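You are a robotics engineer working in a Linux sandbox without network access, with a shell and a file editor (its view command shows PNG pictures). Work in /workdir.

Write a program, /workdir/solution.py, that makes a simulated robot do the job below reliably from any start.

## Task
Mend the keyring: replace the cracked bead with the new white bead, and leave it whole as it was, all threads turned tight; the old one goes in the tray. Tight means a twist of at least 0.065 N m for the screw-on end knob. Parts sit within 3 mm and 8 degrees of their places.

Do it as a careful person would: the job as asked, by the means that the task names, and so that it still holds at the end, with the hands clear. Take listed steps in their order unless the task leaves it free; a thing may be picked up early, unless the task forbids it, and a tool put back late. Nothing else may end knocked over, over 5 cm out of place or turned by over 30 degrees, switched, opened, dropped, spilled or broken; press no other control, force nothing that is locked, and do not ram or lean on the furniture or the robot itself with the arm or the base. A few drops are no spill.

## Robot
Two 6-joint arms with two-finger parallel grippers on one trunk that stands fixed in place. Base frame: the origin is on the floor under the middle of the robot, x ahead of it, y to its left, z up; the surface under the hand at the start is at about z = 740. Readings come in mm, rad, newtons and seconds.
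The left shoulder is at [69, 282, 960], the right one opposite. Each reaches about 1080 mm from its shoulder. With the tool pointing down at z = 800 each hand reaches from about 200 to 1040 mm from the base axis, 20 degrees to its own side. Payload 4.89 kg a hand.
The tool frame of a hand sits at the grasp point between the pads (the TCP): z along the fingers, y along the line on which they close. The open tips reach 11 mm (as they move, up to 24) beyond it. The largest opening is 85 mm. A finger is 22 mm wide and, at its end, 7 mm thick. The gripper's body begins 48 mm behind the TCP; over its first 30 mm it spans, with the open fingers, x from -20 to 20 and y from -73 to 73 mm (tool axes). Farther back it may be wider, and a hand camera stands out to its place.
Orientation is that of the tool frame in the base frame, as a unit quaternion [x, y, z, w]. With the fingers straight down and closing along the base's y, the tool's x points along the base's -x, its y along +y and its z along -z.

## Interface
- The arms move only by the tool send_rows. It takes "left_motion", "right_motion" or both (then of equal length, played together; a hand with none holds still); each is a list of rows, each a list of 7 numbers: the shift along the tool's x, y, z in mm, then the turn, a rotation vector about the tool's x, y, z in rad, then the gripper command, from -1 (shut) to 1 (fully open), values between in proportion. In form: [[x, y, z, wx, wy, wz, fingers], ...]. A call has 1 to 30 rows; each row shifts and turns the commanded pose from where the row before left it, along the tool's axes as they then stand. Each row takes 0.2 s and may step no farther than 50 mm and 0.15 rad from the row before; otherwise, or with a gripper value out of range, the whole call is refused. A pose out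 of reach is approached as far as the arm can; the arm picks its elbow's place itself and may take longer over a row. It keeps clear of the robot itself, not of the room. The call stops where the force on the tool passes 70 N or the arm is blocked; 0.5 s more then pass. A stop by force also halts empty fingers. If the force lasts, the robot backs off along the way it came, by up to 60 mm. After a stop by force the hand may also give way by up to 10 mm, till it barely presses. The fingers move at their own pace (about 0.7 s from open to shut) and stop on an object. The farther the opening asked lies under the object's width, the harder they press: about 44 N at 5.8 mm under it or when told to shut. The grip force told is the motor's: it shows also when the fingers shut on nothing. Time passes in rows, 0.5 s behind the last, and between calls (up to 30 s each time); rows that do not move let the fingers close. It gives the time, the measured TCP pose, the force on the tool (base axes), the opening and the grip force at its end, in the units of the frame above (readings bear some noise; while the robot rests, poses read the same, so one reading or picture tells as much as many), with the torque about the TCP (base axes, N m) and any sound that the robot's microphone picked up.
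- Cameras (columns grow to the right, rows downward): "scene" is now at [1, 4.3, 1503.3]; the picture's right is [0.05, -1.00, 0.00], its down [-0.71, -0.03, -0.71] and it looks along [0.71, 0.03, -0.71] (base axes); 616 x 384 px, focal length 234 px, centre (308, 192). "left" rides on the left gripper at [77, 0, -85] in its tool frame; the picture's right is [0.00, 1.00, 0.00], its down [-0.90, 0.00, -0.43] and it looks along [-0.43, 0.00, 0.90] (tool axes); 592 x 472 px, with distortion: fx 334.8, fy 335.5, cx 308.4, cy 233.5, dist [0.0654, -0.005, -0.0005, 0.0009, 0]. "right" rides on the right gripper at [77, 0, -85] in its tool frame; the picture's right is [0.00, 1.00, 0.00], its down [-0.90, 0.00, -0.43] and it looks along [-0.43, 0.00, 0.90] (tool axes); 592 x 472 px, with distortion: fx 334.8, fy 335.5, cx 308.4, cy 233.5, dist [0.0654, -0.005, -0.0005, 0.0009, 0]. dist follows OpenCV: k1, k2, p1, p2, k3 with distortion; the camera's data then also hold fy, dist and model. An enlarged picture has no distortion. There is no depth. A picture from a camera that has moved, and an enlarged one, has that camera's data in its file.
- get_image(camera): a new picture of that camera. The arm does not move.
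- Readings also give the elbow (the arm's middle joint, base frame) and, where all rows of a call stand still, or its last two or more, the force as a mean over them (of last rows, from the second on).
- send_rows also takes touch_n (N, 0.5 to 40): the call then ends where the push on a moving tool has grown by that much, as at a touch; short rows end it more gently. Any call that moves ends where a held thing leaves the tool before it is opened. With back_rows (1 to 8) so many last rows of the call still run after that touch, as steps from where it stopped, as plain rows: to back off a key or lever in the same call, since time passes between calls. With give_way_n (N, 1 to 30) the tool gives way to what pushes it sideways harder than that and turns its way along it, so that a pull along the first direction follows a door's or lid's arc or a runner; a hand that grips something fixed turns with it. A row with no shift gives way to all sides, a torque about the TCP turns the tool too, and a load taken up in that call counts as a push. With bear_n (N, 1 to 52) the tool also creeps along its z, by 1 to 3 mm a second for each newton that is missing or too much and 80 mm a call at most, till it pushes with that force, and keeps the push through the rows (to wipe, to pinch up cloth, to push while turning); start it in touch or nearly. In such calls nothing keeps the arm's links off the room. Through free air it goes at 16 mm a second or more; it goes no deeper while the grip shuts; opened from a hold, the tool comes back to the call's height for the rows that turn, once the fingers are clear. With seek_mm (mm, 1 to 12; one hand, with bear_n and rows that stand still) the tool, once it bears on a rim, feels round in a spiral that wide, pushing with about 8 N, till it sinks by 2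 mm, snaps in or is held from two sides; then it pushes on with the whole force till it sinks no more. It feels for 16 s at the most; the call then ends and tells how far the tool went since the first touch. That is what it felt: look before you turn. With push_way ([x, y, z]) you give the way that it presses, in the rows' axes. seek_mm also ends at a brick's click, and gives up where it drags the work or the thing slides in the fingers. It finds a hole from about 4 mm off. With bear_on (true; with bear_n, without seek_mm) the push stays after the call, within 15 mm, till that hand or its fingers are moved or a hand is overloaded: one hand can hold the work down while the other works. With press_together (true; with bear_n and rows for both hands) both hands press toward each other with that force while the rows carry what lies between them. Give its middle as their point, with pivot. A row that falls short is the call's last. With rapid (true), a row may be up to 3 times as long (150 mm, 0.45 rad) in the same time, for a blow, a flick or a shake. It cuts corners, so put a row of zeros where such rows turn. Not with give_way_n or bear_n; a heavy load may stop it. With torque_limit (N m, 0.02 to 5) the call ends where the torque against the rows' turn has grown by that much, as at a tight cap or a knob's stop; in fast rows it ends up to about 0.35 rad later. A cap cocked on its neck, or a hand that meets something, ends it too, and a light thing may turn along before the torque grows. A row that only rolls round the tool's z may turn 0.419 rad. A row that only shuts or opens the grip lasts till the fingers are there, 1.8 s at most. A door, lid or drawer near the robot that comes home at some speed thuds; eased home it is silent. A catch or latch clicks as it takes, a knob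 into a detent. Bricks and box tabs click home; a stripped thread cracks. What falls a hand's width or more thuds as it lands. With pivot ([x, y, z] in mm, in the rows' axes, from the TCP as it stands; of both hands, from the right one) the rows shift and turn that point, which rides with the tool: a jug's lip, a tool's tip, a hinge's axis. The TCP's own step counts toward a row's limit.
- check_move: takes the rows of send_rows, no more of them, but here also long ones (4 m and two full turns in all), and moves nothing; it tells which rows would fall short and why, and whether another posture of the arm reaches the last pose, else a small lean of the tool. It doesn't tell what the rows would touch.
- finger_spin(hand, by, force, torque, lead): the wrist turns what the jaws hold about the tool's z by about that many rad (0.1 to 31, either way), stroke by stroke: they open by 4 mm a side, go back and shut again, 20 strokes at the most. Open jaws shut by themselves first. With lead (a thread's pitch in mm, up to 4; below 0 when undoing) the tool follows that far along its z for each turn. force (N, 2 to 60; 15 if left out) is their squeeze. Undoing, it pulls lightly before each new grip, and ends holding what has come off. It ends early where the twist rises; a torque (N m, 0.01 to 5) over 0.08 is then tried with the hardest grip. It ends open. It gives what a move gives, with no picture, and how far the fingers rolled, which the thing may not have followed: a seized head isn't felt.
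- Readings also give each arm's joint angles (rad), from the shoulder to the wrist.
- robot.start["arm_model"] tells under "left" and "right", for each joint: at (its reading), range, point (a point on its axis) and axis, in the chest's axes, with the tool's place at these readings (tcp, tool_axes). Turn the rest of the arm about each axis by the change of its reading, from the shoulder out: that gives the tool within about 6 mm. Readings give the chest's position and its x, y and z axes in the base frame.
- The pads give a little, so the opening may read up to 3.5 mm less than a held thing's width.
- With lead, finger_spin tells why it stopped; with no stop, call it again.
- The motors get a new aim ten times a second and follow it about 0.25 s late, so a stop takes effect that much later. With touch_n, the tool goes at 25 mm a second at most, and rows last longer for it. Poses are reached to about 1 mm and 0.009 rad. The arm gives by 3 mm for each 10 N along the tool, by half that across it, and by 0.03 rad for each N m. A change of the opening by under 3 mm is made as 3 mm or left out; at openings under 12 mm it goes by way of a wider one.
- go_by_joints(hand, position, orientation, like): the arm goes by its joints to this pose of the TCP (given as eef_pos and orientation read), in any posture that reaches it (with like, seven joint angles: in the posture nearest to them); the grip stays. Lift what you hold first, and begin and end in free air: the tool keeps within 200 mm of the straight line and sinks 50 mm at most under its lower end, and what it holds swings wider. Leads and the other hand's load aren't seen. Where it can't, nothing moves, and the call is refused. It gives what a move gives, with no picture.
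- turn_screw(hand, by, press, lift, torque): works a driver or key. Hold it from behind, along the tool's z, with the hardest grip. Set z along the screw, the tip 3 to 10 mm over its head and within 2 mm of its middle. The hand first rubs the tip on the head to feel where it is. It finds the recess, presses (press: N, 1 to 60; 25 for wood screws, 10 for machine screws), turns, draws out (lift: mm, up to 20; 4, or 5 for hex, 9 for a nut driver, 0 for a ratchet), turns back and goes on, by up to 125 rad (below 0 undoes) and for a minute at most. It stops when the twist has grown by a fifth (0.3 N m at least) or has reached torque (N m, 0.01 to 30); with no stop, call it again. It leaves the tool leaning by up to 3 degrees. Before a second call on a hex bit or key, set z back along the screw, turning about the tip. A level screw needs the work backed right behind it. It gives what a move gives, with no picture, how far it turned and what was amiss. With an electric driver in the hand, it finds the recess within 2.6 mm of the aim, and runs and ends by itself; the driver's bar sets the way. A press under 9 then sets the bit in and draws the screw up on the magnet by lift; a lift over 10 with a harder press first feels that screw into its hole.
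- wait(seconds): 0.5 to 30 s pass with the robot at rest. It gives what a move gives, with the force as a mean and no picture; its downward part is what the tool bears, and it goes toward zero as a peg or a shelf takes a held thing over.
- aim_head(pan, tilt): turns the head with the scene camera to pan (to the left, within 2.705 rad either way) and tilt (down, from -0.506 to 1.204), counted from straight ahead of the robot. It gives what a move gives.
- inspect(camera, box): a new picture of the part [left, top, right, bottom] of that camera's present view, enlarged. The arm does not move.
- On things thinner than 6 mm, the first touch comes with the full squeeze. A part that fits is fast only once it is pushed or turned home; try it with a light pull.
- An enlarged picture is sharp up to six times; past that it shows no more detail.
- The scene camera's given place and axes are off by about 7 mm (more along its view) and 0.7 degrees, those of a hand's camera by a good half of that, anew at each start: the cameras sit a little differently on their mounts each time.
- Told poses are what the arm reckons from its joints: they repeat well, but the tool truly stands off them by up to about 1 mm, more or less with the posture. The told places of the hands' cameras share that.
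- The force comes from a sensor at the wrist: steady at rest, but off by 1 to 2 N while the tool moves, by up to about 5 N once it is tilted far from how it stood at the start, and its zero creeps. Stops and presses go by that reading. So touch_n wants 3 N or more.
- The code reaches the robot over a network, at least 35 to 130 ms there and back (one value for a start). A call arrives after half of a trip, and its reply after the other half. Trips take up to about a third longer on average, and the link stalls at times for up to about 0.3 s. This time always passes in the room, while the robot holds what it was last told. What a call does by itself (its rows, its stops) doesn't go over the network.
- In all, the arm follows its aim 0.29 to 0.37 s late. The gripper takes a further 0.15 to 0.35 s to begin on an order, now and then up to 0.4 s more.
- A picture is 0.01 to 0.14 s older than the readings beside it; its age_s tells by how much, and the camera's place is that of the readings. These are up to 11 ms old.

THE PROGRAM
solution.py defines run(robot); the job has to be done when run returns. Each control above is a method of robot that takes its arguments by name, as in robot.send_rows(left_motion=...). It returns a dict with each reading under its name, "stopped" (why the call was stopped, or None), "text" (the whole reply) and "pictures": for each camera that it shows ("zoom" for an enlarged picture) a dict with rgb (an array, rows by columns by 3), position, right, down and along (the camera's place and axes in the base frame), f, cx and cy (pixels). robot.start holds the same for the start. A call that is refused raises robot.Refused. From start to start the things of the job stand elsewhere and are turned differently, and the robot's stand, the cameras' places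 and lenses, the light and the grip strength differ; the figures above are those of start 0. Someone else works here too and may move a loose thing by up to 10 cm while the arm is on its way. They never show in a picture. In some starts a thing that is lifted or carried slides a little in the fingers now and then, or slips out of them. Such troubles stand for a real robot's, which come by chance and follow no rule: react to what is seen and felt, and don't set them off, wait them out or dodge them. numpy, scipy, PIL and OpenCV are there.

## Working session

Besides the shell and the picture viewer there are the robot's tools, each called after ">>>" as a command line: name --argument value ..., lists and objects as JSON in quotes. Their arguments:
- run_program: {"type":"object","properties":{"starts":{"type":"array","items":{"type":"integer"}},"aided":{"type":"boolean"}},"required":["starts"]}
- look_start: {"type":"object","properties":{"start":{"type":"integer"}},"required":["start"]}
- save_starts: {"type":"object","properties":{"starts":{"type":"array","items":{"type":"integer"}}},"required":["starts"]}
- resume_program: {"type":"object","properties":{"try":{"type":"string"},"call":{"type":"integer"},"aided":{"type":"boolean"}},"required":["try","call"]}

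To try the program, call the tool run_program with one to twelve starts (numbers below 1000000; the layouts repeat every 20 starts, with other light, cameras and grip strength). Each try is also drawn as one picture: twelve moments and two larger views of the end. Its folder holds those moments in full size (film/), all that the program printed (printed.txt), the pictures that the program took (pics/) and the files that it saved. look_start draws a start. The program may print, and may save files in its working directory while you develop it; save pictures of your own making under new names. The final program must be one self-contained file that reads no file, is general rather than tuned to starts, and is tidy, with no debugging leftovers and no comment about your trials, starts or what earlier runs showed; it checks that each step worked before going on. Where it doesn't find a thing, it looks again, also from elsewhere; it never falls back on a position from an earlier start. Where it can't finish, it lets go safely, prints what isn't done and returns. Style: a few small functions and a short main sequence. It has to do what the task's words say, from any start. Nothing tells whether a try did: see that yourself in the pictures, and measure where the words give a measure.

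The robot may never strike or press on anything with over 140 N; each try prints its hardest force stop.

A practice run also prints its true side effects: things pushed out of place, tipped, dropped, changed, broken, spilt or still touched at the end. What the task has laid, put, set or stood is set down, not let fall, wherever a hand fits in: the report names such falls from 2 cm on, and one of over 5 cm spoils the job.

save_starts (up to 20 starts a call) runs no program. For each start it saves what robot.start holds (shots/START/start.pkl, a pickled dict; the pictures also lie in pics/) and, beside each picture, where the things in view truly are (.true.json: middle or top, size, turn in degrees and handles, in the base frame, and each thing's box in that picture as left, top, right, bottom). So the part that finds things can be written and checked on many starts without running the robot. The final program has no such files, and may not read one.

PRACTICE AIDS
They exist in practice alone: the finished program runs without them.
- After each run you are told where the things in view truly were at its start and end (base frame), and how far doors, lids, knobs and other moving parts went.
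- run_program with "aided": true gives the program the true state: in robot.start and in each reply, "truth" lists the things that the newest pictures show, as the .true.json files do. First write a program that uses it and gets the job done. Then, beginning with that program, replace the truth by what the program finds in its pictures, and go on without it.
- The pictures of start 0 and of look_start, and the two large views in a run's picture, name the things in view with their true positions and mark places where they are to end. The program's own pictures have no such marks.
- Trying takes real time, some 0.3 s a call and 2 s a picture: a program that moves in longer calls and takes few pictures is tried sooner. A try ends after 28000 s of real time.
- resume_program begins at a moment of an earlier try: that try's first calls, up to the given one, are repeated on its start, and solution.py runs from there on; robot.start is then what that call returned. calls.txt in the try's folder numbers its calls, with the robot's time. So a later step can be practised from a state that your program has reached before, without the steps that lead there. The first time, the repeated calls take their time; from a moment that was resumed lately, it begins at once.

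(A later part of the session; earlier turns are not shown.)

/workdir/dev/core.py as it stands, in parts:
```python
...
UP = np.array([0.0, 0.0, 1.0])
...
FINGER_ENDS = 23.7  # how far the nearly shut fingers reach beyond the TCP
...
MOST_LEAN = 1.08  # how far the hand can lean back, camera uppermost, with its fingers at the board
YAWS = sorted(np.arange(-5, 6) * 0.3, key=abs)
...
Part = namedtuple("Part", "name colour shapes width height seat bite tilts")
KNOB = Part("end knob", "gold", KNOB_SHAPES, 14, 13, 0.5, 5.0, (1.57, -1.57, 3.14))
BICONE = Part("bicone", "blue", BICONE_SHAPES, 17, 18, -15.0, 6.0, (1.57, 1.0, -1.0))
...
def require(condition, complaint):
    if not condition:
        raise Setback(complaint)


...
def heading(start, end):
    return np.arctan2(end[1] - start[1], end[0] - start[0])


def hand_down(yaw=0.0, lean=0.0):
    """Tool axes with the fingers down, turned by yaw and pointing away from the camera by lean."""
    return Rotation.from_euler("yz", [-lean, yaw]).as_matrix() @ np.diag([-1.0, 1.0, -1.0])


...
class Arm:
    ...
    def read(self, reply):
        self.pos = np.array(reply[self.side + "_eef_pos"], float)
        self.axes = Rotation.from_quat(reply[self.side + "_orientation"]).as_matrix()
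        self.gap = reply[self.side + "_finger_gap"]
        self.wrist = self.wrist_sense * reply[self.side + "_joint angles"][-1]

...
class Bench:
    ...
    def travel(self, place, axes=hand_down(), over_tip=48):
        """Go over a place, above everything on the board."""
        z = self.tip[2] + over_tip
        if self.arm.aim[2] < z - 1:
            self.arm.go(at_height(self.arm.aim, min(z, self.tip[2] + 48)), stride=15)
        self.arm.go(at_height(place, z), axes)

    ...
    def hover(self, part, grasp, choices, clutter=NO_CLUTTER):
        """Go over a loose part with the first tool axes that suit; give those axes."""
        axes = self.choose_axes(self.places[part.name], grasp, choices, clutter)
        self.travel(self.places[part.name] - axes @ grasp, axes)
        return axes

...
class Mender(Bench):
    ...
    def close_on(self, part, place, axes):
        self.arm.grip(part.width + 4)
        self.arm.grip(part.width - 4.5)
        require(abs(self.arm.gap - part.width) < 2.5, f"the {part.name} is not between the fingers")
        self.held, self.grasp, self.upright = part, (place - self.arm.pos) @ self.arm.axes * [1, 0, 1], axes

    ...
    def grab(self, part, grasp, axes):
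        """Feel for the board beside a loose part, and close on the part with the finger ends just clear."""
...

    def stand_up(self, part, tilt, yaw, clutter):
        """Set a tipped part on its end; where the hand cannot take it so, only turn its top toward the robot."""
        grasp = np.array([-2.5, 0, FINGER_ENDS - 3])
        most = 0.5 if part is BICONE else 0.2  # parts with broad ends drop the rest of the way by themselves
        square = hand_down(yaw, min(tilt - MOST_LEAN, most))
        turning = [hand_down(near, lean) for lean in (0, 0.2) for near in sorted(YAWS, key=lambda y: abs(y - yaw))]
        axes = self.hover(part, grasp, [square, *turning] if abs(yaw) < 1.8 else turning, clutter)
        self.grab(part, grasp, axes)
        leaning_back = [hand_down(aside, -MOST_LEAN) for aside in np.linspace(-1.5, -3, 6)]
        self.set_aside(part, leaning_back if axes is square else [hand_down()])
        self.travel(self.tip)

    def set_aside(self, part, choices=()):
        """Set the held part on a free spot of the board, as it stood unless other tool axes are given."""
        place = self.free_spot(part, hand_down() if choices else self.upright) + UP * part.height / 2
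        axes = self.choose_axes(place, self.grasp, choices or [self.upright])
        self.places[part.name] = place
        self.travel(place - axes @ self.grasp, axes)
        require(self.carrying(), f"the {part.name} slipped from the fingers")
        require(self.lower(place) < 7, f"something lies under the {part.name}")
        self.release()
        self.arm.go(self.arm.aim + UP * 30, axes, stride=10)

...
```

```bash
cd /workdir && ls runs | tail -12; for s in 33 35 20 46; do echo == $s; grep -n "^The\|^Tr" runs/018_start$s/out.txt | cut -c1-150; done
```

```text
014_start35
014_start41
014_start46
015_start34
016_start46
017_start41
018_start20
018_start24
018_start33
018_start35
018_start41
018_start46
== 33
154:The topple failed the bicone has moved
205:The topple end knob 1.57
333:Trying again: the end knob is not between the fingers.
386:Trying again: the end knob is not between the fingers.
466:Trying again: the end knob is not between the fingers.
519:Trying again: the end knob is not between the fingers.
545:The job stops, as the end knob is not between the fingers. Not done: put on the end knob, tighten the end knob.
== 35
200:The topple bicone 1.57
250:The topple end knob 1.57
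429:Trying again: the end knob is not between the fingers.
455:Trying again: the end knob is not between the fingers.
481:Trying again: the end knob is not between the fingers.
507:Trying again: the end knob is not between the fingers.
533:The job stops, as the end knob is not between the fingers. Not done: put on the end knob, tighten the end knob.
== 20
200:The topple bicone 1.0
243:The topple failed the end knob is not between the fingers
399:Trying again: the end knob is not between the fingers.
517:The keyring is mended and the cracked bead is in the tray.
== 46
223:The call 273 stopped in row 6 (left hand): the held thing left the tool; the commanded pose is now the measured one ['heard: thud']
226:The topple failed stopped in row 6 (left hand): the held thing left the tool; the commanded pose is now the measured one
277:The topple end knob 1.57
598:Trying again: the end knob does not stand up.
689:The keyring is mended and the cracked bead is in the tray.
```

```bash
cd /workdir && for s in 33 35; do echo == $s; sed -n '200,560p' runs/018_start$s/out.txt | grep "examine\|close_on\|hover\|stand_up\|grip(" | grep -v "grip(30\|grip(18" | grep "knob\|grip" | sed 's/res \[[^]]*\] //; s/tip \[[^]]*\] //; s/  */ /g' | cut -c1-220 | tail -24; done
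```

```text
== 33
 grip(9.50) -> None t=750.1 #463 gap 16.5 F [0.2, 0.2, -0.1] M [-0.03, 0.02, -0.02]
 close_on(end knob,[679.18 -50.06 754.1 ],<-0.60,0.00>) -> ! t=750.1 #463 pos [676.9 -49.2 774.8] gap 16.5 grasp [-2.86 -0. 20.51] TRUE [679.0, -50.0, 755.0] yaw 3.0 tilt 91
 stand_up(end knob,1.57,-1.57,.) -> ! t=750.1 #463 pos [676.9 -49.2 774.8] gap 16.5 grasp [-2.86 -0. 20.51] TRUE [679.0, -50.0, 755.0] yaw 3.0 tilt 91
 hover(end knob,[ 0. 0. 18.7],[33]) -> <-0.00,0.00> t=757.8 #469 pos [679.2 -50.3 905.1] gap 30.4 grasp [-2.86 -0. 20.51] 
 hover(end knob,[ 0. 0. 18.7],[33],.) -> <-0.00,0.00> t=759.6 #473 pos [679.3 -50.2 905.3] gap 30.4 grasp [-2.86 -0. 20.51] TRUE [679.0, -50.0, 755.0] yaw 0.0 tilt 90
 examine(end knob) -> (1.57,-1.57) t=764.8 #476 pos [679.5 -50.5 802.3] gap 30.4 grasp [-2.86 -0. 20.51] TRUE [679.0, -50.0, 755.0] yaw 0.0 tilt 90
 hover(end knob,[-2.5 0. 20.7],[23],.) -> <-0.60,0.00> t=769.2 #479 pos [678. -49.5 905.6] gap 30.4 grasp [-2.86 -0. 20.51] TRUE [679.0, -50.0, 755.0] yaw 0.0 tilt 90
 grip(9.50) -> None t=783.1 #484 gap 16.1 F [-0.1, 0.2, -0.4] M [-0.03, -0.01, -0.01]
 close_on(end knob,[679.35 -50.12 754.1 ],<-0.60,0.00>) -> None t=783.1 #484 pos [677.5 -48.6 774.4] gap 16.1 grasp [-2.42 -0. 20.3 ] TRUE [680.0, -49.0, 755.0] yaw 6.0 tilt 93
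 stand_up(end knob,1.57,-1.57,.) -> None t=805.0 #495 pos [750.5 2. 905.1] gap 29.9 grasp [-2.42 -0. 20.3 ] TRUE [726.0, -101.0, 755.0] yaw 30.0 tilt 90
 hover(end knob,[ 0. 0. 18.7],[33]) -> <-0.00,0.00> t=806.4 #497 pos [ 726. -101.4 905.2] gap 29.9 grasp [-2.42 -0. 20.3 ] TRUE [726.0, -101.0, 755.0] yaw 30.0 tilt 90
 hover(end knob,[ 0. 0. 18.7],[33],.) -> <-0.00,0.00> t=808.1 #501 pos [ 726. -101.4 905.3] gap 29.9 grasp [-2.42 -0. 20.3 ] TRUE [726.0, -101.0, 755.0] yaw 30.0 tilt 90
 examine(end knob) -> (1.57,-1.05) t=813.3 #504 pos [ 726.1 -101.1 802.9] gap 29.9 grasp [-2.42 -0. 20.3 ] TRUE [726.0, -101.0, 755.0] yaw 30.0 tilt 90
 hover(end knob,[-2.5 0. 20.7],[23],.) -> <-0.30,0.00> t=817.2 #507 pos [ 724.1 -100.3 905.8] gap 29.9 grasp [-2.42 -0. 20.3 ] TRUE [726.0, -101.0, 755.0] yaw 30.0 tilt 90
 grip(9.50) -> None t=831.3 #512 gap 16.7 F [0.4, 0.4, -0.5] M [-0.05, 0.04, -0.03]
 close_on(end knob,[ 726.77 -100.82 754.1 ],<-0.30,0.00>) -> ! t=831.3 #512 pos [724.6 -99.9 774.3] gap 16.7 grasp [-2.42 -0. 20.3 ] TRUE [727.0, -99.0, 755.0] yaw 18.0 tilt 85
 stand_up(end knob,1.57,-1.05,.) -> ! t=831.3 #512 pos [724.6 -99.9 774.3] gap 16.7 grasp [-2.42 -0. 20.3 ] TRUE [727.0, -99.0, 755.0] yaw 18.0 tilt 85
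 hover(end knob,[ 0. 0. 18.7],[33]) -> <-0.00,0.00> t=838.8 #518 pos [ 726.6 -100.5 905.3] gap 30.4 grasp [-2.42 -0. 20.3 ] 
 hover(end knob,[ 0. 0. 18.7],[33],.) -> <-0.00,0.00> t=840.5 #522 pos [727.4 -99.6 905.3] gap 30.4 grasp [-2.42 -0. 20.3 ] TRUE [727.0, -99.0, 755.0] yaw 30.0 tilt 90
 examine(end knob) -> (1.57,-1.05) t=845.6 #525 pos [727.1 -99.6 802.2] gap 30.4 grasp [-2.42 -0. 20.3 ] TRUE [727.0, -99.0, 755.0] yaw 30.0 tilt 90
 hover(end knob,[-2.5 0. 20.7],[23],.) -> <-0.30,0.00> t=849.5 #528 pos [725. -98.5 906.4] gap 30.4 grasp [-2.42 -0. 20.3 ] TRUE [727.0, -99.0, 755.0] yaw 30.0 tilt 90
 grip(9.50) -> None t=863.3 #533 gap 16.7 F [0.5, 0.4, -0.3] M [-0.07, 0.07, -0.02]
 close_on(end knob,[726.91 -99.54 754.1 ],<-0.30,0.00>) -> ! t=863.3 #533 pos [724.5 -99.3 774.1] gap 16.7 grasp [-2.42 -0. 20.3 ] TRUE [727.0, -99.0, 755.0] yaw 30.0 tilt 90
 stand_up(end knob,1.57,-1.05,.) -> ! t=863.3 #533 pos [724.5 -99.3 774.1] gap 16.7 grasp [-2.42 -0. 20.3 ] TRUE [727.0, -99.0, 755.0] yaw 30.0 tilt 90
== 35
 grip(9.50) -> None t=775.8 #456 gap 16.8 F [-1.0, 0.7, -0.8] M [-0.11, -0.16, -0.02]
 close_on(end knob,[ 695.67 -114.45 754. ],<-1.50,0.00>) -> ! t=775.8 #456 pos [ 694.5 -111.9 774.9] gap 16.8 grasp [-0.12 0.05 17.2 ] TRUE [696.0, -115.0, 755.0] yaw -37.0 tilt 88
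 stand_up(end knob,1.57,-2.23,.) -> ! t=775.8 #456 pos [ 694.5 -111.9 774.9] gap 16.8 grasp [-0.12 0.05 17.2 ] TRUE [696.0, -115.0, 755.0] yaw -37.0 tilt 88
 hover(end knob,[ 0. 0. 18.7],[33]) -> <-0.00,0.00> t=785.1 #462 pos [ 695.4 -115.1 905.4] gap 30.5 grasp [-0.12 0.05 17.2 ] TRUE [696.0, -115.0, 755.0] yaw -36.0 tilt 90
 hover(end knob,[ 0. 0. 18.7],[33],.) -> <-0.00,0.00> t=787.0 #466 pos [ 695.5 -114.9 905.1] gap 30.5 grasp [-0.12 0.05 17.2 ] TRUE [696.0, -115.0, 755.0] yaw -36.0 tilt 90
 examine(end knob) -> (1.57,-2.23) t=792.2 #469 pos [ 695.6 -114.4 801.7] gap 30.5 grasp [-0.12 0.05 17.2 ] TRUE [696.0, -115.0, 755.0] yaw -36.0 tilt 90
 hover(end knob,[-2.5 0. 20.7],[22],.) -> <-1.50,0.00> t=797.9 #472 pos [ 695.2 -113. 905.7] gap 30.5 grasp [-0.12 0.05 17.2 ] TRUE [696.0, -115.0, 755.0] yaw -36.0 tilt 90
 grip(9.50) -> None t=812.0 #477 gap 16.8 F [-0.7, 0.2, -0.7] M [-0.04, -0.12, -0.02]
 close_on(end knob,[ 695.99 -114.44 754. ],<-1.50,0.00>) -> ! t=812.0 #477 pos [ 695.5 -111.8 774.2] gap 16.8 grasp [-0.12 0.05 17.2 ] TRUE [697.0, -115.0, 755.0] yaw -38.0 tilt 90
 stand_up(end knob,1.57,-2.23,.) -> ! t=812.0 #477 pos [ 695.5 -111.8 774.2] gap 16.8 grasp [-0.12 0.05 17.2 ] TRUE [697.0, -115.0, 755.0] yaw -38.0 tilt 90
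 hover(end knob,[ 0. 0. 18.7],[33]) -> <-0.00,0.00> t=821.1 #483 pos [ 695.6 -114.8 906.1] gap 29.5 grasp [-0.12 0.05 17.2 ] TRUE [697.0, -115.0, 755.0] yaw -38.0 tilt 90
 hover(end knob,[ 0. 0. 18.7],[33],.) -> <-0.00,0.00> t=823.0 #487 pos [ 696.7 -115.8 905.7] gap 29.5 grasp [-0.12 0.05 17.2 ] TRUE [697.0, -115.0, 755.0] yaw -38.0 tilt 90
 examine(end knob) -> (1.57,-2.23) t=828.2 #490 pos [ 696.4 -115.4 802.8] gap 29.5 grasp [-0.12 0.05 17.2 ] TRUE [697.0, -115.0, 755.0] yaw -38.0 tilt 90
 hover(end knob,[-2.5 0. 20.7],[22],.) -> <-1.50,0.00> t=833.8 #493 pos [ 696. -112.3 906.6] gap 29.5 grasp [-0.12 0.05 17.2 ] TRUE [697.0, -115.0, 755.0] yaw -38.0 tilt 90
 grip(9.50) -> None t=848.1 #498 gap 16.8 F [-0.8, 0.2, -1.1] M [-0.04, -0.12, 0.0]
 close_on(end knob,[ 696.89 -114.58 754. ],<-1.50,0.00>) -> ! t=848.1 #498 pos [ 696.5 -112.1 774.3] gap 16.8 grasp [-0.12 0.05 17.2 ] TRUE [698.0, -116.0, 755.0] yaw -39.0 tilt 90
 stand_up(end knob,1.57,-2.23,.) -> ! t=848.1 #498 pos [ 696.5 -112.1 774.3] gap 16.8 grasp [-0.12 0.05 17.2 ] TRUE [698.0, -116.0, 755.0] yaw -39.0 tilt 90
 hover(end knob,[ 0. 0. 18.7],[33]) -> <-0.00,0.00> t=857.2 #504 pos [ 696.9 -115. 905.1] gap 29.5 grasp [-0.12 0.05 17.2 ] TRUE [698.0, -116.0, 755.0] yaw -39.0 tilt 90
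 hover(end knob,[ 0. 0. 18.7],[33],.) -> <-0.00,0.00> t=859.1 #508 pos [ 697.9 -116.1 905.2] gap 29.5 grasp [-0.12 0.05 17.2 ] TRUE [698.0, -116.0, 755.0] yaw -39.0 tilt 90
 examine(end knob) -> (1.57,-2.23) t=864.3 #511 pos [ 697.5 -115.7 802.2] gap 29.5 grasp [-0.12 0.05 17.2 ] TRUE [698.0, -116.0, 755.0] yaw -39.0 tilt 90
 hover(end knob,[-2.5 0. 20.7],[22],.) -> <-1.50,0.00> t=869.8 #514 pos [ 697.6 -113.4 905.8] gap 29.5 grasp [-0.12 0.05 17.2 ] TRUE [698.0, -116.0, 755.0] yaw -39.0 tilt 90
 grip(9.50) -> None t=883.8 #519 gap 16.8 F [-0.5, 0.3, -0.7] M [-0.08, -0.12, 0.0]
 close_on(end knob,[ 697.76 -114.88 754. ],<-1.50,0.00>) -> ! t=883.8 #519 pos [ 697.5 -112.8 774.2] gap 16.8 grasp [-0.12 0.05 17.2 ] TRUE [699.0, -116.0, 755.0] yaw -41.0 tilt 89
 stand_up(end knob,1.57,-2.23,.) -> ! t=883.8 #519 pos [ 697.5 -112.8 774.2] gap 16.8 grasp [-0.12 0.05 17.2 ] TRUE [699.0, -116.0, 755.0] yaw -41.0 tilt 89
```

```bash
cd /workdir && for s in 46; do echo == $s; sed -n '277,690p' runs/018_start$s/out.txt | grep "examine\|close_on\|stand_up\|lower" | sed 's/res \[[^]]*\] //; s/tip \[[^]]*\] //; s/  */ /g' | cut -c1-220 | tail -34; done
```

```text
== 46
 stand_up(bicone,1.00,3.14,.) -> None t=695.7 #441 pos [851.3 50.5 906.3] gap 30.4 grasp [-2.04 0. 21.7 ] TRUE [851.0, 52.0, 792.0] yaw 2.0 tilt 0
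 examine(bicone) -> (1.00,1.57) t=704.9 #450 pos [785.7 -63.8 805.5] gap 30.4 grasp [-2.04 0. 21.7 ] TRUE [786.0, -63.0, 756.0] yaw -166.0 tilt 55
 close_on(bicone,[785.12 -63.08 756.9 ],<1.57,0.08>) -> None t=724.4 #458 pos [785.4 -64. 777.2] gap 16.6 grasp [-2.46 0. 20.17] TRUE [785.0, -62.0, 757.0] yaw -166.0 tilt 55
 lower([781.28 -62.62 756.9 ]) -> 0.92 t=744.9 #469 pos [765.8 -69.2 769.5] gap 16.3 grasp [-2.46 0. 20.17] TRUE [851.0, 52.0, 805.0] yaw 2.0 tilt 0
 stand_up(bicone,1.00,1.57,.) -> None t=755.5 #473 pos [850.6 51.2 904.9] gap 30.1 grasp [-2.46 0. 20.17] TRUE [851.0, 52.0, 792.0] yaw 2.0 tilt 0
 examine(bicone) -> (0,0) t=764.8 #482 pos [780.4 -61.5 804.4] gap 30.1 grasp [-2.46 0. 20.17] TRUE [781.0, -62.0, 757.0] yaw -41.0 tilt 0
 close_on(bicone,[780.26 -61.73 756.9 ],<0.30,0.00>) -> None t=774.7 #487 pos [779.6 -61.2 774.4] gap 16.6 grasp [-0.41 -0. 17.5 ] TRUE [780.0, -61.0, 757.0] yaw -53.0 tilt 1
 lower([849.97 51.39 842.9 ]) -> -0.50 t=790.2 #495 pos [849.9 51.7 859.9] gap 16.6 grasp [ 0.07 0.06 17.5 ] TRUE [851.0, 52.0, 805.0] yaw 2.0 tilt 1
 examine(end knob) -> (1.57,1.83) t=806.6 #510 pos [773.1 101.7 803.2] gap 30.1 grasp [ 0.07 0.06 17.5 ] TRUE [774.0, 102.0, 755.0] yaw -165.0 tilt 90
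 close_on(end knob,[773.42 101.95 754.4 ],<1.50,0.00>) -> None t=825.4 #518 pos [773.2 99.4 774.6] gap 14.1 grasp [-2.67 0. 20.19] TRUE [774.0, 107.0, 755.0] yaw 175.0 tilt 91
 lower([773.97 5.39 754.4 ]) -> -0.39 t=842.3 #525 pos [772.3 5.5 774.2] gap 14.1 grasp [-2.67 0. 20.19] TRUE [851.0, 52.0, 805.0] yaw 2.0 tilt 0
 stand_up(end knob,1.57,1.83,.) -> None t=849.3 #529 pos [849.7 51.8 905.6] gap 30.1 grasp [-2.67 0. 20.19] TRUE [779.0, 7.0, 755.0] yaw 89.0 tilt 90
 examine(end knob) -> (1.57,0.00) t=859.1 #538 pos [778. 6.5 803.2] gap 30.1 grasp [-2.67 0. 20.19] TRUE [779.0, 7.0, 755.0] yaw 89.0 tilt 90
 close_on(end knob,[778.37 6.7 754.4 ],<0.90,0.00>) -> None t=877.2 #546 pos [777.1 4.1 774.7] gap 16.3 grasp [-2.84 0. 20.3 ] TRUE [779.0, 8.0, 755.0] yaw 85.0 tilt 90
 lower([775.97 8.39 754.4 ]) -> -0.30 t=893.0 #553 pos [773.4 8. 774.4] gap 16.3 grasp [-2.84 0. 20.3 ] TRUE [851.0, 52.0, 805.0] yaw 2.0 tilt 0
 stand_up(end knob,1.57,0.00,.) -> None t=900.0 #557 pos [849.4 51.9 906.6] gap 30.4 grasp [-2.84 0. 20.3 ] TRUE [777.0, 9.0, 755.0] yaw 34.0 tilt 90
 examine(end knob) -> (1.57,-0.92) t=909.4 #566 pos [776.2 9.1 803. ] gap 30.4 grasp [-2.84 0. 20.3 ] TRUE [777.0, 9.0, 755.0] yaw 34.0 tilt 90
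 close_on(end knob,[776.23 9.06 754.4 ],<0.90,0.00>) -> None t=927.9 #574 pos [774.5 7.6 774.3] gap 13.1 grasp [-2.23 -0. 19.9 ] TRUE [776.0, 11.0, 755.0] yaw 51.0 tilt 91
 lower([775.97 7.39 754.4 ]) -> 1.20 t=943.3 #581 pos [773.6 7. 775.5] gap 13.1 grasp [-2.23 -0. 19.9 ] TRUE [851.0, 52.0, 805.0] yaw 2.0 tilt 0
 stand_up(end knob,1.57,-0.92,.) -> None t=950.3 #585 pos [850.1 51.8 905.5] gap 29.4 grasp [-2.23 -0. 19.9 ] TRUE [776.0, 7.0, 755.0] yaw 0.0 tilt 90
 examine(end knob) -> (1.57,-1.57) t=960.1 #594 pos [775.1 6.5 802.6] gap 29.4 grasp [-2.23 -0. 19.9 ] TRUE [776.0, 7.0, 755.0] yaw 0.0 tilt 90
 close_on(end knob,[775.08 6.85 754.4 ],<0.90,0.00>) -> None t=978.0 #602 pos [773.6 4.8 774.5] gap 16.3 grasp [-2.51 0. 20.1 ] TRUE [774.0, 7.0, 755.0] yaw -2.0 tilt 86
 lower([774.97 5.39 754.4 ]) -> 0.20 t=993.8 #609 pos [772.7 5.5 774.7] gap 13.4 grasp [-2.51 0. 20.1 ] TRUE [851.0, 52.0, 805.0] yaw 2.0 tilt 0
 stand_up(end knob,1.57,-1.57,.) -> None t=1000.9 #613 pos [849.9 51.2 905.7] gap 30.1 grasp [-2.51 0. 20.1 ] TRUE [774.0, 5.0, 755.0] yaw -89.0 tilt 90
 examine(end knob) -> (1.57,3.14) t=1011.2 #622 pos [773.3 4.5 803.3] gap 30.1 grasp [-2.51 0. 20.1 ] TRUE [774.0, 5.0, 755.0] yaw -89.0 tilt 90
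 close_on(end knob,[773.47 4.62 754.4 ],<1.50,0.00>) -> None t=1029.8 #630 pos [773.3 1.9 774.2] gap 13.1 grasp [-2.84 0. 19.78] TRUE [774.0, 5.0, 755.0] yaw -95.0 tilt 89
 lower([775.97 4.39 754.4 ]) -> 0.22 t=1046.5 #637 pos [773.4 4.1 774.4] gap 13.1 grasp [-2.84 0. 19.78] TRUE [851.0, 52.0, 805.0] yaw 2.0 tilt 0
 stand_up(end knob,1.57,3.14,.) -> None t=1053.7 #641 pos [849.8 51. 905.2] gap 29.4 grasp [-2.84 0. 19.78] TRUE [776.0, 4.0, 755.0] yaw 180.0 tilt 90
 examine(end knob) -> (1.57,1.57) t=1064.7 #652 pos [775.4 3.2 803.1] gap 29.4 grasp [-2.84 0. 19.78] TRUE [776.0, 4.0, 755.0] yaw 180.0 tilt 90
 close_on(end knob,[775.54 3.3 754.4 ],<1.57,0.20>) -> None t=1086.2 #660 pos [775.2 -3.5 773.8] gap 13.4 grasp [-2.9 -0. 20.35] TRUE [775.0, 4.0, 755.0] yaw 180.0 tilt 90
 lower([775.97 6.39 754.4 ]) -> 2.45 t=1106.0 #671 pos [759. -1.7 769. ] gap 13.4 grasp [-2.9 -0. 20.35] TRUE [851.0, 52.0, 805.0] yaw 2.0 tilt 0
 stand_up(end knob,1.57,1.57,.) -> None t=1116.8 #675 pos [850.9 52.9 906. ] gap 30.1 grasp [-2.9 -0. 20.35] TRUE [772.0, 5.0, 755.0] yaw -82.0 tilt 0
 examine(end knob) -> (0,0) t=1126.7 #684 pos [771.5 4.5 802.6] gap 30.1 grasp [-2.9 -0. 20.35] TRUE [772.0, 5.0, 755.0] yaw -82.0 tilt 0
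 close_on(end knob,[770.98 4.74 754.4 ],<0.90,0.00>) -> None t=1137.2 #689 pos [771.2 4.2 772.2] gap 14.1 grasp [-0.27 0. 17.8 ] TRUE [772.0, 5.0, 755.0] yaw -82.0 tilt 0
```

```bash
cd /workdir && grep -h "tilt 1[0-9][0-9]" runs/01*/out.txt | grep examine | sed 's/res \[[^]]*\] //; s/tip \[[^]]*\] //; s/  */ /g' | cut -c1-200 | head; grep -l "tilt 1[6-8][0-9]" runs/01*/out.txt; grep -h "examine" runs/01[4-8]*/out.txt | sed 's/ t=.*TRUE/ /; s/  */ /g' | awk '{print $1,$2,$3,$4,$NF}' | sed 's/,[-0-9.]*)/)/; s/\[[0-9.]*,//' | sort | uniq -c
```

```text
 examine(white bead) -> (0,0) t=475.9 #273 pos [ 756.8 -145.2 805.3] gap 29.9 grasp [-2.19 0. 21.75] TRUE [756.0, -145.0, 756.0] yaw 118.0 tilt 180
 examine(bicone) -> (0,0) t=763.5 #446 pos [803.8 -63.4 805.4] gap 30.0 grasp [-2.59 0. 21.9 ] TRUE [803.0, -64.0, 757.0] yaw 121.0 tilt 180
 examine(bicone) -> (0,0) t=497.9 #341 pos [727.5 5.3 803.6] gap 29.9 grasp [-2.37 0. 21.68] TRUE [729.0, 6.0, 757.0] yaw 162.0 tilt 180
runs/014_start33/out.txt
runs/014_start34/out.txt
runs/014_start35/out.txt
runs/018_start41/out.txt
      1 examine(bicone) -> !  0
     20 examine(bicone) -> (0)  0
      2 examine(bicone) -> (0)  180
     15 examine(bicone) -> (1.00)  55
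      9 examine(bicone) -> (1.57)  90
     13 examine(end knob) -> (0) 0
     26 examine(end knob) -> (1.57) 90
     13 examine(rondelle) -> (0)  0
      7 examine(rondelle) -> (1.57)  90
      1 examine(white bead) -> ! 0
      1 examine(white bead) -> ! 90
     13 examine(white bead) -> (0) 0
      1 examine(white bead) -> (0) 180
      3 examine(white bead) -> (1.57) 90
```

```bash
cd /workdir && grep -B4 "examine(white bead) -> !" runs/01[4-8]*/out.txt | grep -v "match(" | sed 's/res \[[^]]*\] //; s/tip \[[^]]*\] //; s/  */ /g' | cut -c1-220; grep "examine(rondelle) -> (1.57\|examine(white bead) -> (1.57\|stand_up(ron\|stand_up(white" runs/01[4-8]*/out.txt | sed 's/res \[[^]]*\] //; s/tip \[[^]]*\] //; s/  */ /g' | cut -c1-220
```

```text
runs/014_start41/out.txt- spot_part(white bead) -> view t=469.4 #281 pos [712. -55.2 904.7] gap 29.9 grasp [-2.03 -0. 21.3 ] TRUE [712.0, -55.0, 757.0] yaw -152.0 tilt 90
runs/014_start41/out.txt- survey(white bead,[ 0. 0. 17.7],[33]) -> . t=469.4 #281 pos [712. -55.2 904.7] gap 29.9 grasp [-2.03 -0. 21.3 ] TRUE [712.0, -55.0, 757.0] yaw -152.0 tilt 90
runs/014_start41/out.txt- choose_axes([710.42 -54.12 755.5 ],[ 0. 0. 17.7],[33],.) -> <0.30,0.00> t=469.4 #282 pos [712. -55.2 904.7] gap 29.9 grasp [-2.03 -0. 21.3 ] TRUE [803.0, 52.0, 805.0] yaw 2.0 tilt 0
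runs/014_start41/out.txt- hover(white bead,[ 0. 0. 17.7],[33],.) -> <0.30,0.00> t=471.2 #283 pos [710.9 -54.8 904.3] gap 29.9 grasp [-2.03 -0. 21.3 ] TRUE [712.0, -55.0, 757.0] yaw -152.0 tilt 90
runs/014_start41/out.txt: examine(white bead) -> ! t=476.2 #286 pos [710.2 -54.6 803.7] gap 29.9 grasp [-2.03 -0. 21.3 ] TRUE [712.0, -55.0, 757.0] yaw -152.0 tilt 90
--
runs/018_start41/out.txt- spot_part(white bead,view,[708.85 4.47 755.7 ]) -> True t=305.6 #211 pos [705.5 4.8 905. ] gap 29.6 grasp [-2.13 -0. 20.99] TRUE [710.0, 4.0, 756.0] yaw 135.0 tilt 0
runs/018_start41/out.txt-survey(white bead,[-2.5 0. 20.7],[11]) -> . t=305.6 #211 pos [705.5 4.8 905. ] gap 29.6 grasp [-2.13 -0. 20.99] TRUE [710.0, 4.0, 756.0] yaw 135.0 tilt 0
runs/018_start41/out.txt- choose_axes([709.25 3.54 755.7 ],[-2.5 0. 20.7],[11],.) -> <-0.00,0.00> t=305.6 #212 pos [705.5 4.8 905. ] gap 29.6 grasp [-2.13 -0. 20.99] TRUE [802.0, 52.0, 805.0] yaw 2.0 tilt 0
runs/018_start41/out.txt-hover(white bead,[-2.5 0. 20.7],[11],.) -> <-0.00,0.00> t=307.1 #213 pos [706.2 3.7 905.4] gap 29.6 grasp [-2.13 -0. 20.99] TRUE [710.0, 4.0, 756.0] yaw 135.0 tilt 0
runs/018_start41/out.txt:examine(white bead) -> ! t=312.1 #216 pos [706.4 3.8 803.9] gap 29.6 grasp [-2.13 -0. 20.99] TRUE [696.0, -48.0, 756.0] yaw 123.0 tilt 0
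runs/014_start20/out.txt: examine(rondelle) -> (1.57,1.31) t=544.8 #343 pos [950.1 -43.4 800.3] gap 29.9 grasp [-0.5 0.03 17.2 ] TRUE [958.0, -46.0, 754.0] yaw -10.0 tilt 90
runs/014_start20/out.txt: stand_up(rondelle,1.57,1.31,.) -> ! t=556.8 #350 pos [954.4 -56.9 789.1] gap 29.9 grasp [-0.5 0.03 17.2 ] TRUE [958.0, -46.0, 754.0] yaw -10.0 tilt 90
runs/014_start20/out.txt: examine(rondelle) -> (1.57,1.31) t=574.0 #387 pos [949.9 -42.9 801.8] gap 29.9 grasp [-0.5 0.03 17.2 ] TRUE [958.0, -46.0, 754.0] yaw -10.0 tilt 90
runs/014_start20/out.txt: stand_up(rondelle,1.57,1.31,.) -> ! t=586.0 #391 pos [954.9 -56.8 789.1] gap 29.9 grasp [-0.5 0.03 17.2 ] TRUE [958.0, -46.0, 754.0] yaw -10.0 tilt 90
runs/014_start20/out.txt: examine(rondelle) -> (1.57,1.31) t=603.2 #429 pos [948.8 -43. 801.5] gap 29.9 grasp [-0.5 0.03 17.2 ] TRUE [958.0, -46.0, 754.0] yaw -10.0 tilt 90
runs/014_start20/out.txt: stand_up(rondelle,1.57,1.31,.) -> ! t=615.5 #437 pos [954.3 -57.1 788.9] gap 29.9 grasp [-0.5 0.03 17.2 ] TRUE [958.0, -46.0, 754.0] yaw -10.0 tilt 90
runs/014_start20/out.txt: examine(rondelle) -> (1.57,1.31) t=633.0 #474 pos [948.8 -42.6 801.4] gap 29.9 grasp [-0.5 0.03 17.2 ] TRUE [958.0, -46.0, 754.0] yaw -10.0 tilt 90
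runs/014_start20/out.txt: stand_up(rondelle,1.57,1.31,.) -> ! t=644.8 #478 pos [954.8 -56. 789.4] gap 29.9 grasp [-0.5 0.03 17.2 ] TRUE [958.0, -46.0, 754.0] yaw -10.0 tilt 90
runs/014_start20/out.txt: examine(rondelle) -> (1.57,1.31) t=662.1 #516 pos [949. -43.4 800.7] gap 29.9 grasp [-0.5 0.03 17.2 ] TRUE [958.0, -45.0, 754.0] yaw -10.0 tilt 90
runs/014_start20/out.txt: stand_up(rondelle,1.57,1.31,.) -> ! t=675.1 #531 pos [953.6 -57.1 788.9] gap 29.9 grasp [-0.5 0.03 17.2 ] TRUE [958.0, -45.0, 754.0] yaw -10.0 tilt 90
runs/014_start33/out.txt: examine(white bead) -> (1.57,0.00) t=424.4 #247 pos [657.3 -41.8 805.3] gap 29.9 grasp [-2.74 -0. 22.1 ] TRUE [657.0, -42.0, 757.0] yaw -89.0 tilt 90
runs/014_start33/out.txt: stand_up(white bead,1.57,0.00,.) -> None t=462.2 #263 pos [ 757.8 -163.4 798.8] gap 29.9 grasp [-2.19 0. 21.75] TRUE [756.0, -145.0, 756.0] yaw 118.0 tilt 180
runs/014_start35/out.txt: examine(rondelle) -> (1.57,-0.39) t=510.4 #297 pos [779.1 -97.5 800.1] gap 30.0 grasp [-0.78 0.4 17.1 ] TRUE [779.0, -98.0, 754.0] yaw -111.0 tilt 90
runs/014_start35/out.txt: stand_up(rondelle,1.57,-0.39,.) -> None t=547.0 #313 pos [678. 1.2 802.8] gap 30.5 grasp [-2.89 0. 21.48] TRUE [680.0, 2.0, 754.0] yaw -91.0 tilt 90
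runs/014_start35/out.txt: examine(rondelle) -> (1.57,0.00) t=557.5 #323 pos [680.4 2. 799.4] gap 30.5 grasp [-2.89 0. 21.48] TRUE [680.0, 2.0, 754.0] yaw -91.0 tilt 90
runs/014_start35/out.txt: stand_up(rondelle,1.57,0.00,.) -> ! t=591.1 #337 pos [771.8 -80.5 768.9] gap 12.8 grasp [ 0.41 0. 26.09] TRUE [769.0, -61.0, 757.0] yaw -151.0 tilt 179
runs/014_start41/out.txt: examine(white bead) -> (1.57,-1.05) t=489.2 #298 pos [710.7 -53.9 804.4] gap 29.9 grasp [-2.03 -0. 21.3 ] TRUE [712.0, -55.0, 757.0] yaw -152.0 tilt 90
runs/014_start41/out.txt: stand_up(white bead,1.57,-1.05,.) -> None t=528.9 #314 pos [726.2 114.2 806.2] gap 29.6 grasp [-2.88 0. 20.69] TRUE [729.0, 115.0, 757.0] yaw -68.0 tilt 90
runs/014_start41/out.txt: examine(white bead) -> (1.57,0.39) t=538.6 #324 pos [727. 114.2 804.2] gap 29.6 grasp [-2.88 0. 20.69] TRUE [729.0, 115.0, 757.0] yaw -68.0 tilt 90
runs/014_start41/out.txt: stand_up(white bead,1.57,0.39,.) -> ! t=556.2 #332 pos [716.3 109.5 773.9] gap 14.8 grasp [-2.88 0. 20.69] TRUE [808.0, 102.0, 757.0] yaw -76.0 tilt 90
```

```bash
cd /workdir && python - <<'E'
import re
s=open('dev/core.py').read()
s=s.replace('(1.57, -1.57, 3.14))','(1.57, -1.57))')
s=s.replace('''        require(abs(self.arm.gap - part.width) < 2.5, f"the {part.name} is not between the fingers")
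        self.held,''','''        require(-2.5 < self.arm.gap - part.width < 6, f"the {part.name} is not between the fingers")
        self.held,''')
old=s[s.index('    def stand_up('):s.index('    def set_aside(')]
new='''    def stand_up(self, part, tilt, yaw, clutter):
        """Set a tipped part on its end; where the hand cannot take it squarely, only turn it to suit the hand."""
        grasp = np.array([-2.5, 0, FINGER_ENDS - 3])
        most = 0.5 if part is BICONE else 0.2  # parts with broad ends settle the rest of the way by themselves
        square = hand_down(yaw, min(tilt - MOST_LEAN, most))
        askew = [hand_down(near, lean) for lean in (0, 0.2) for near in sorted(YAWS, key=lambda y: abs(y - yaw))]
        axes = self.hover(part, grasp, [square, *askew] if abs(yaw) < 1.8 else askew, clutter)
        self.grab(part, grasp, axes)
        if axes is square:
            self.set_aside(part, [hand_down(aside, -MOST_LEAN) for aside in np.linspace(-1.5, -3, 6)])
        else:
            self.set_aside(part, [hand_down(np.clip(2 * heading(axes[:, 0], UP) - yaw, -1.8, 1.8)), hand_down()])
        self.travel(self.tip)

'''
s=s.replace(old,new)
open('dev/core.py','w').write(s)
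E
(cat dev/core.py dev/debug.py dev/inject.py; echo "TOPPLE, SLIP = False, 0.35") > solution.py; python -c "import solution"
```

```text
(no output)
```

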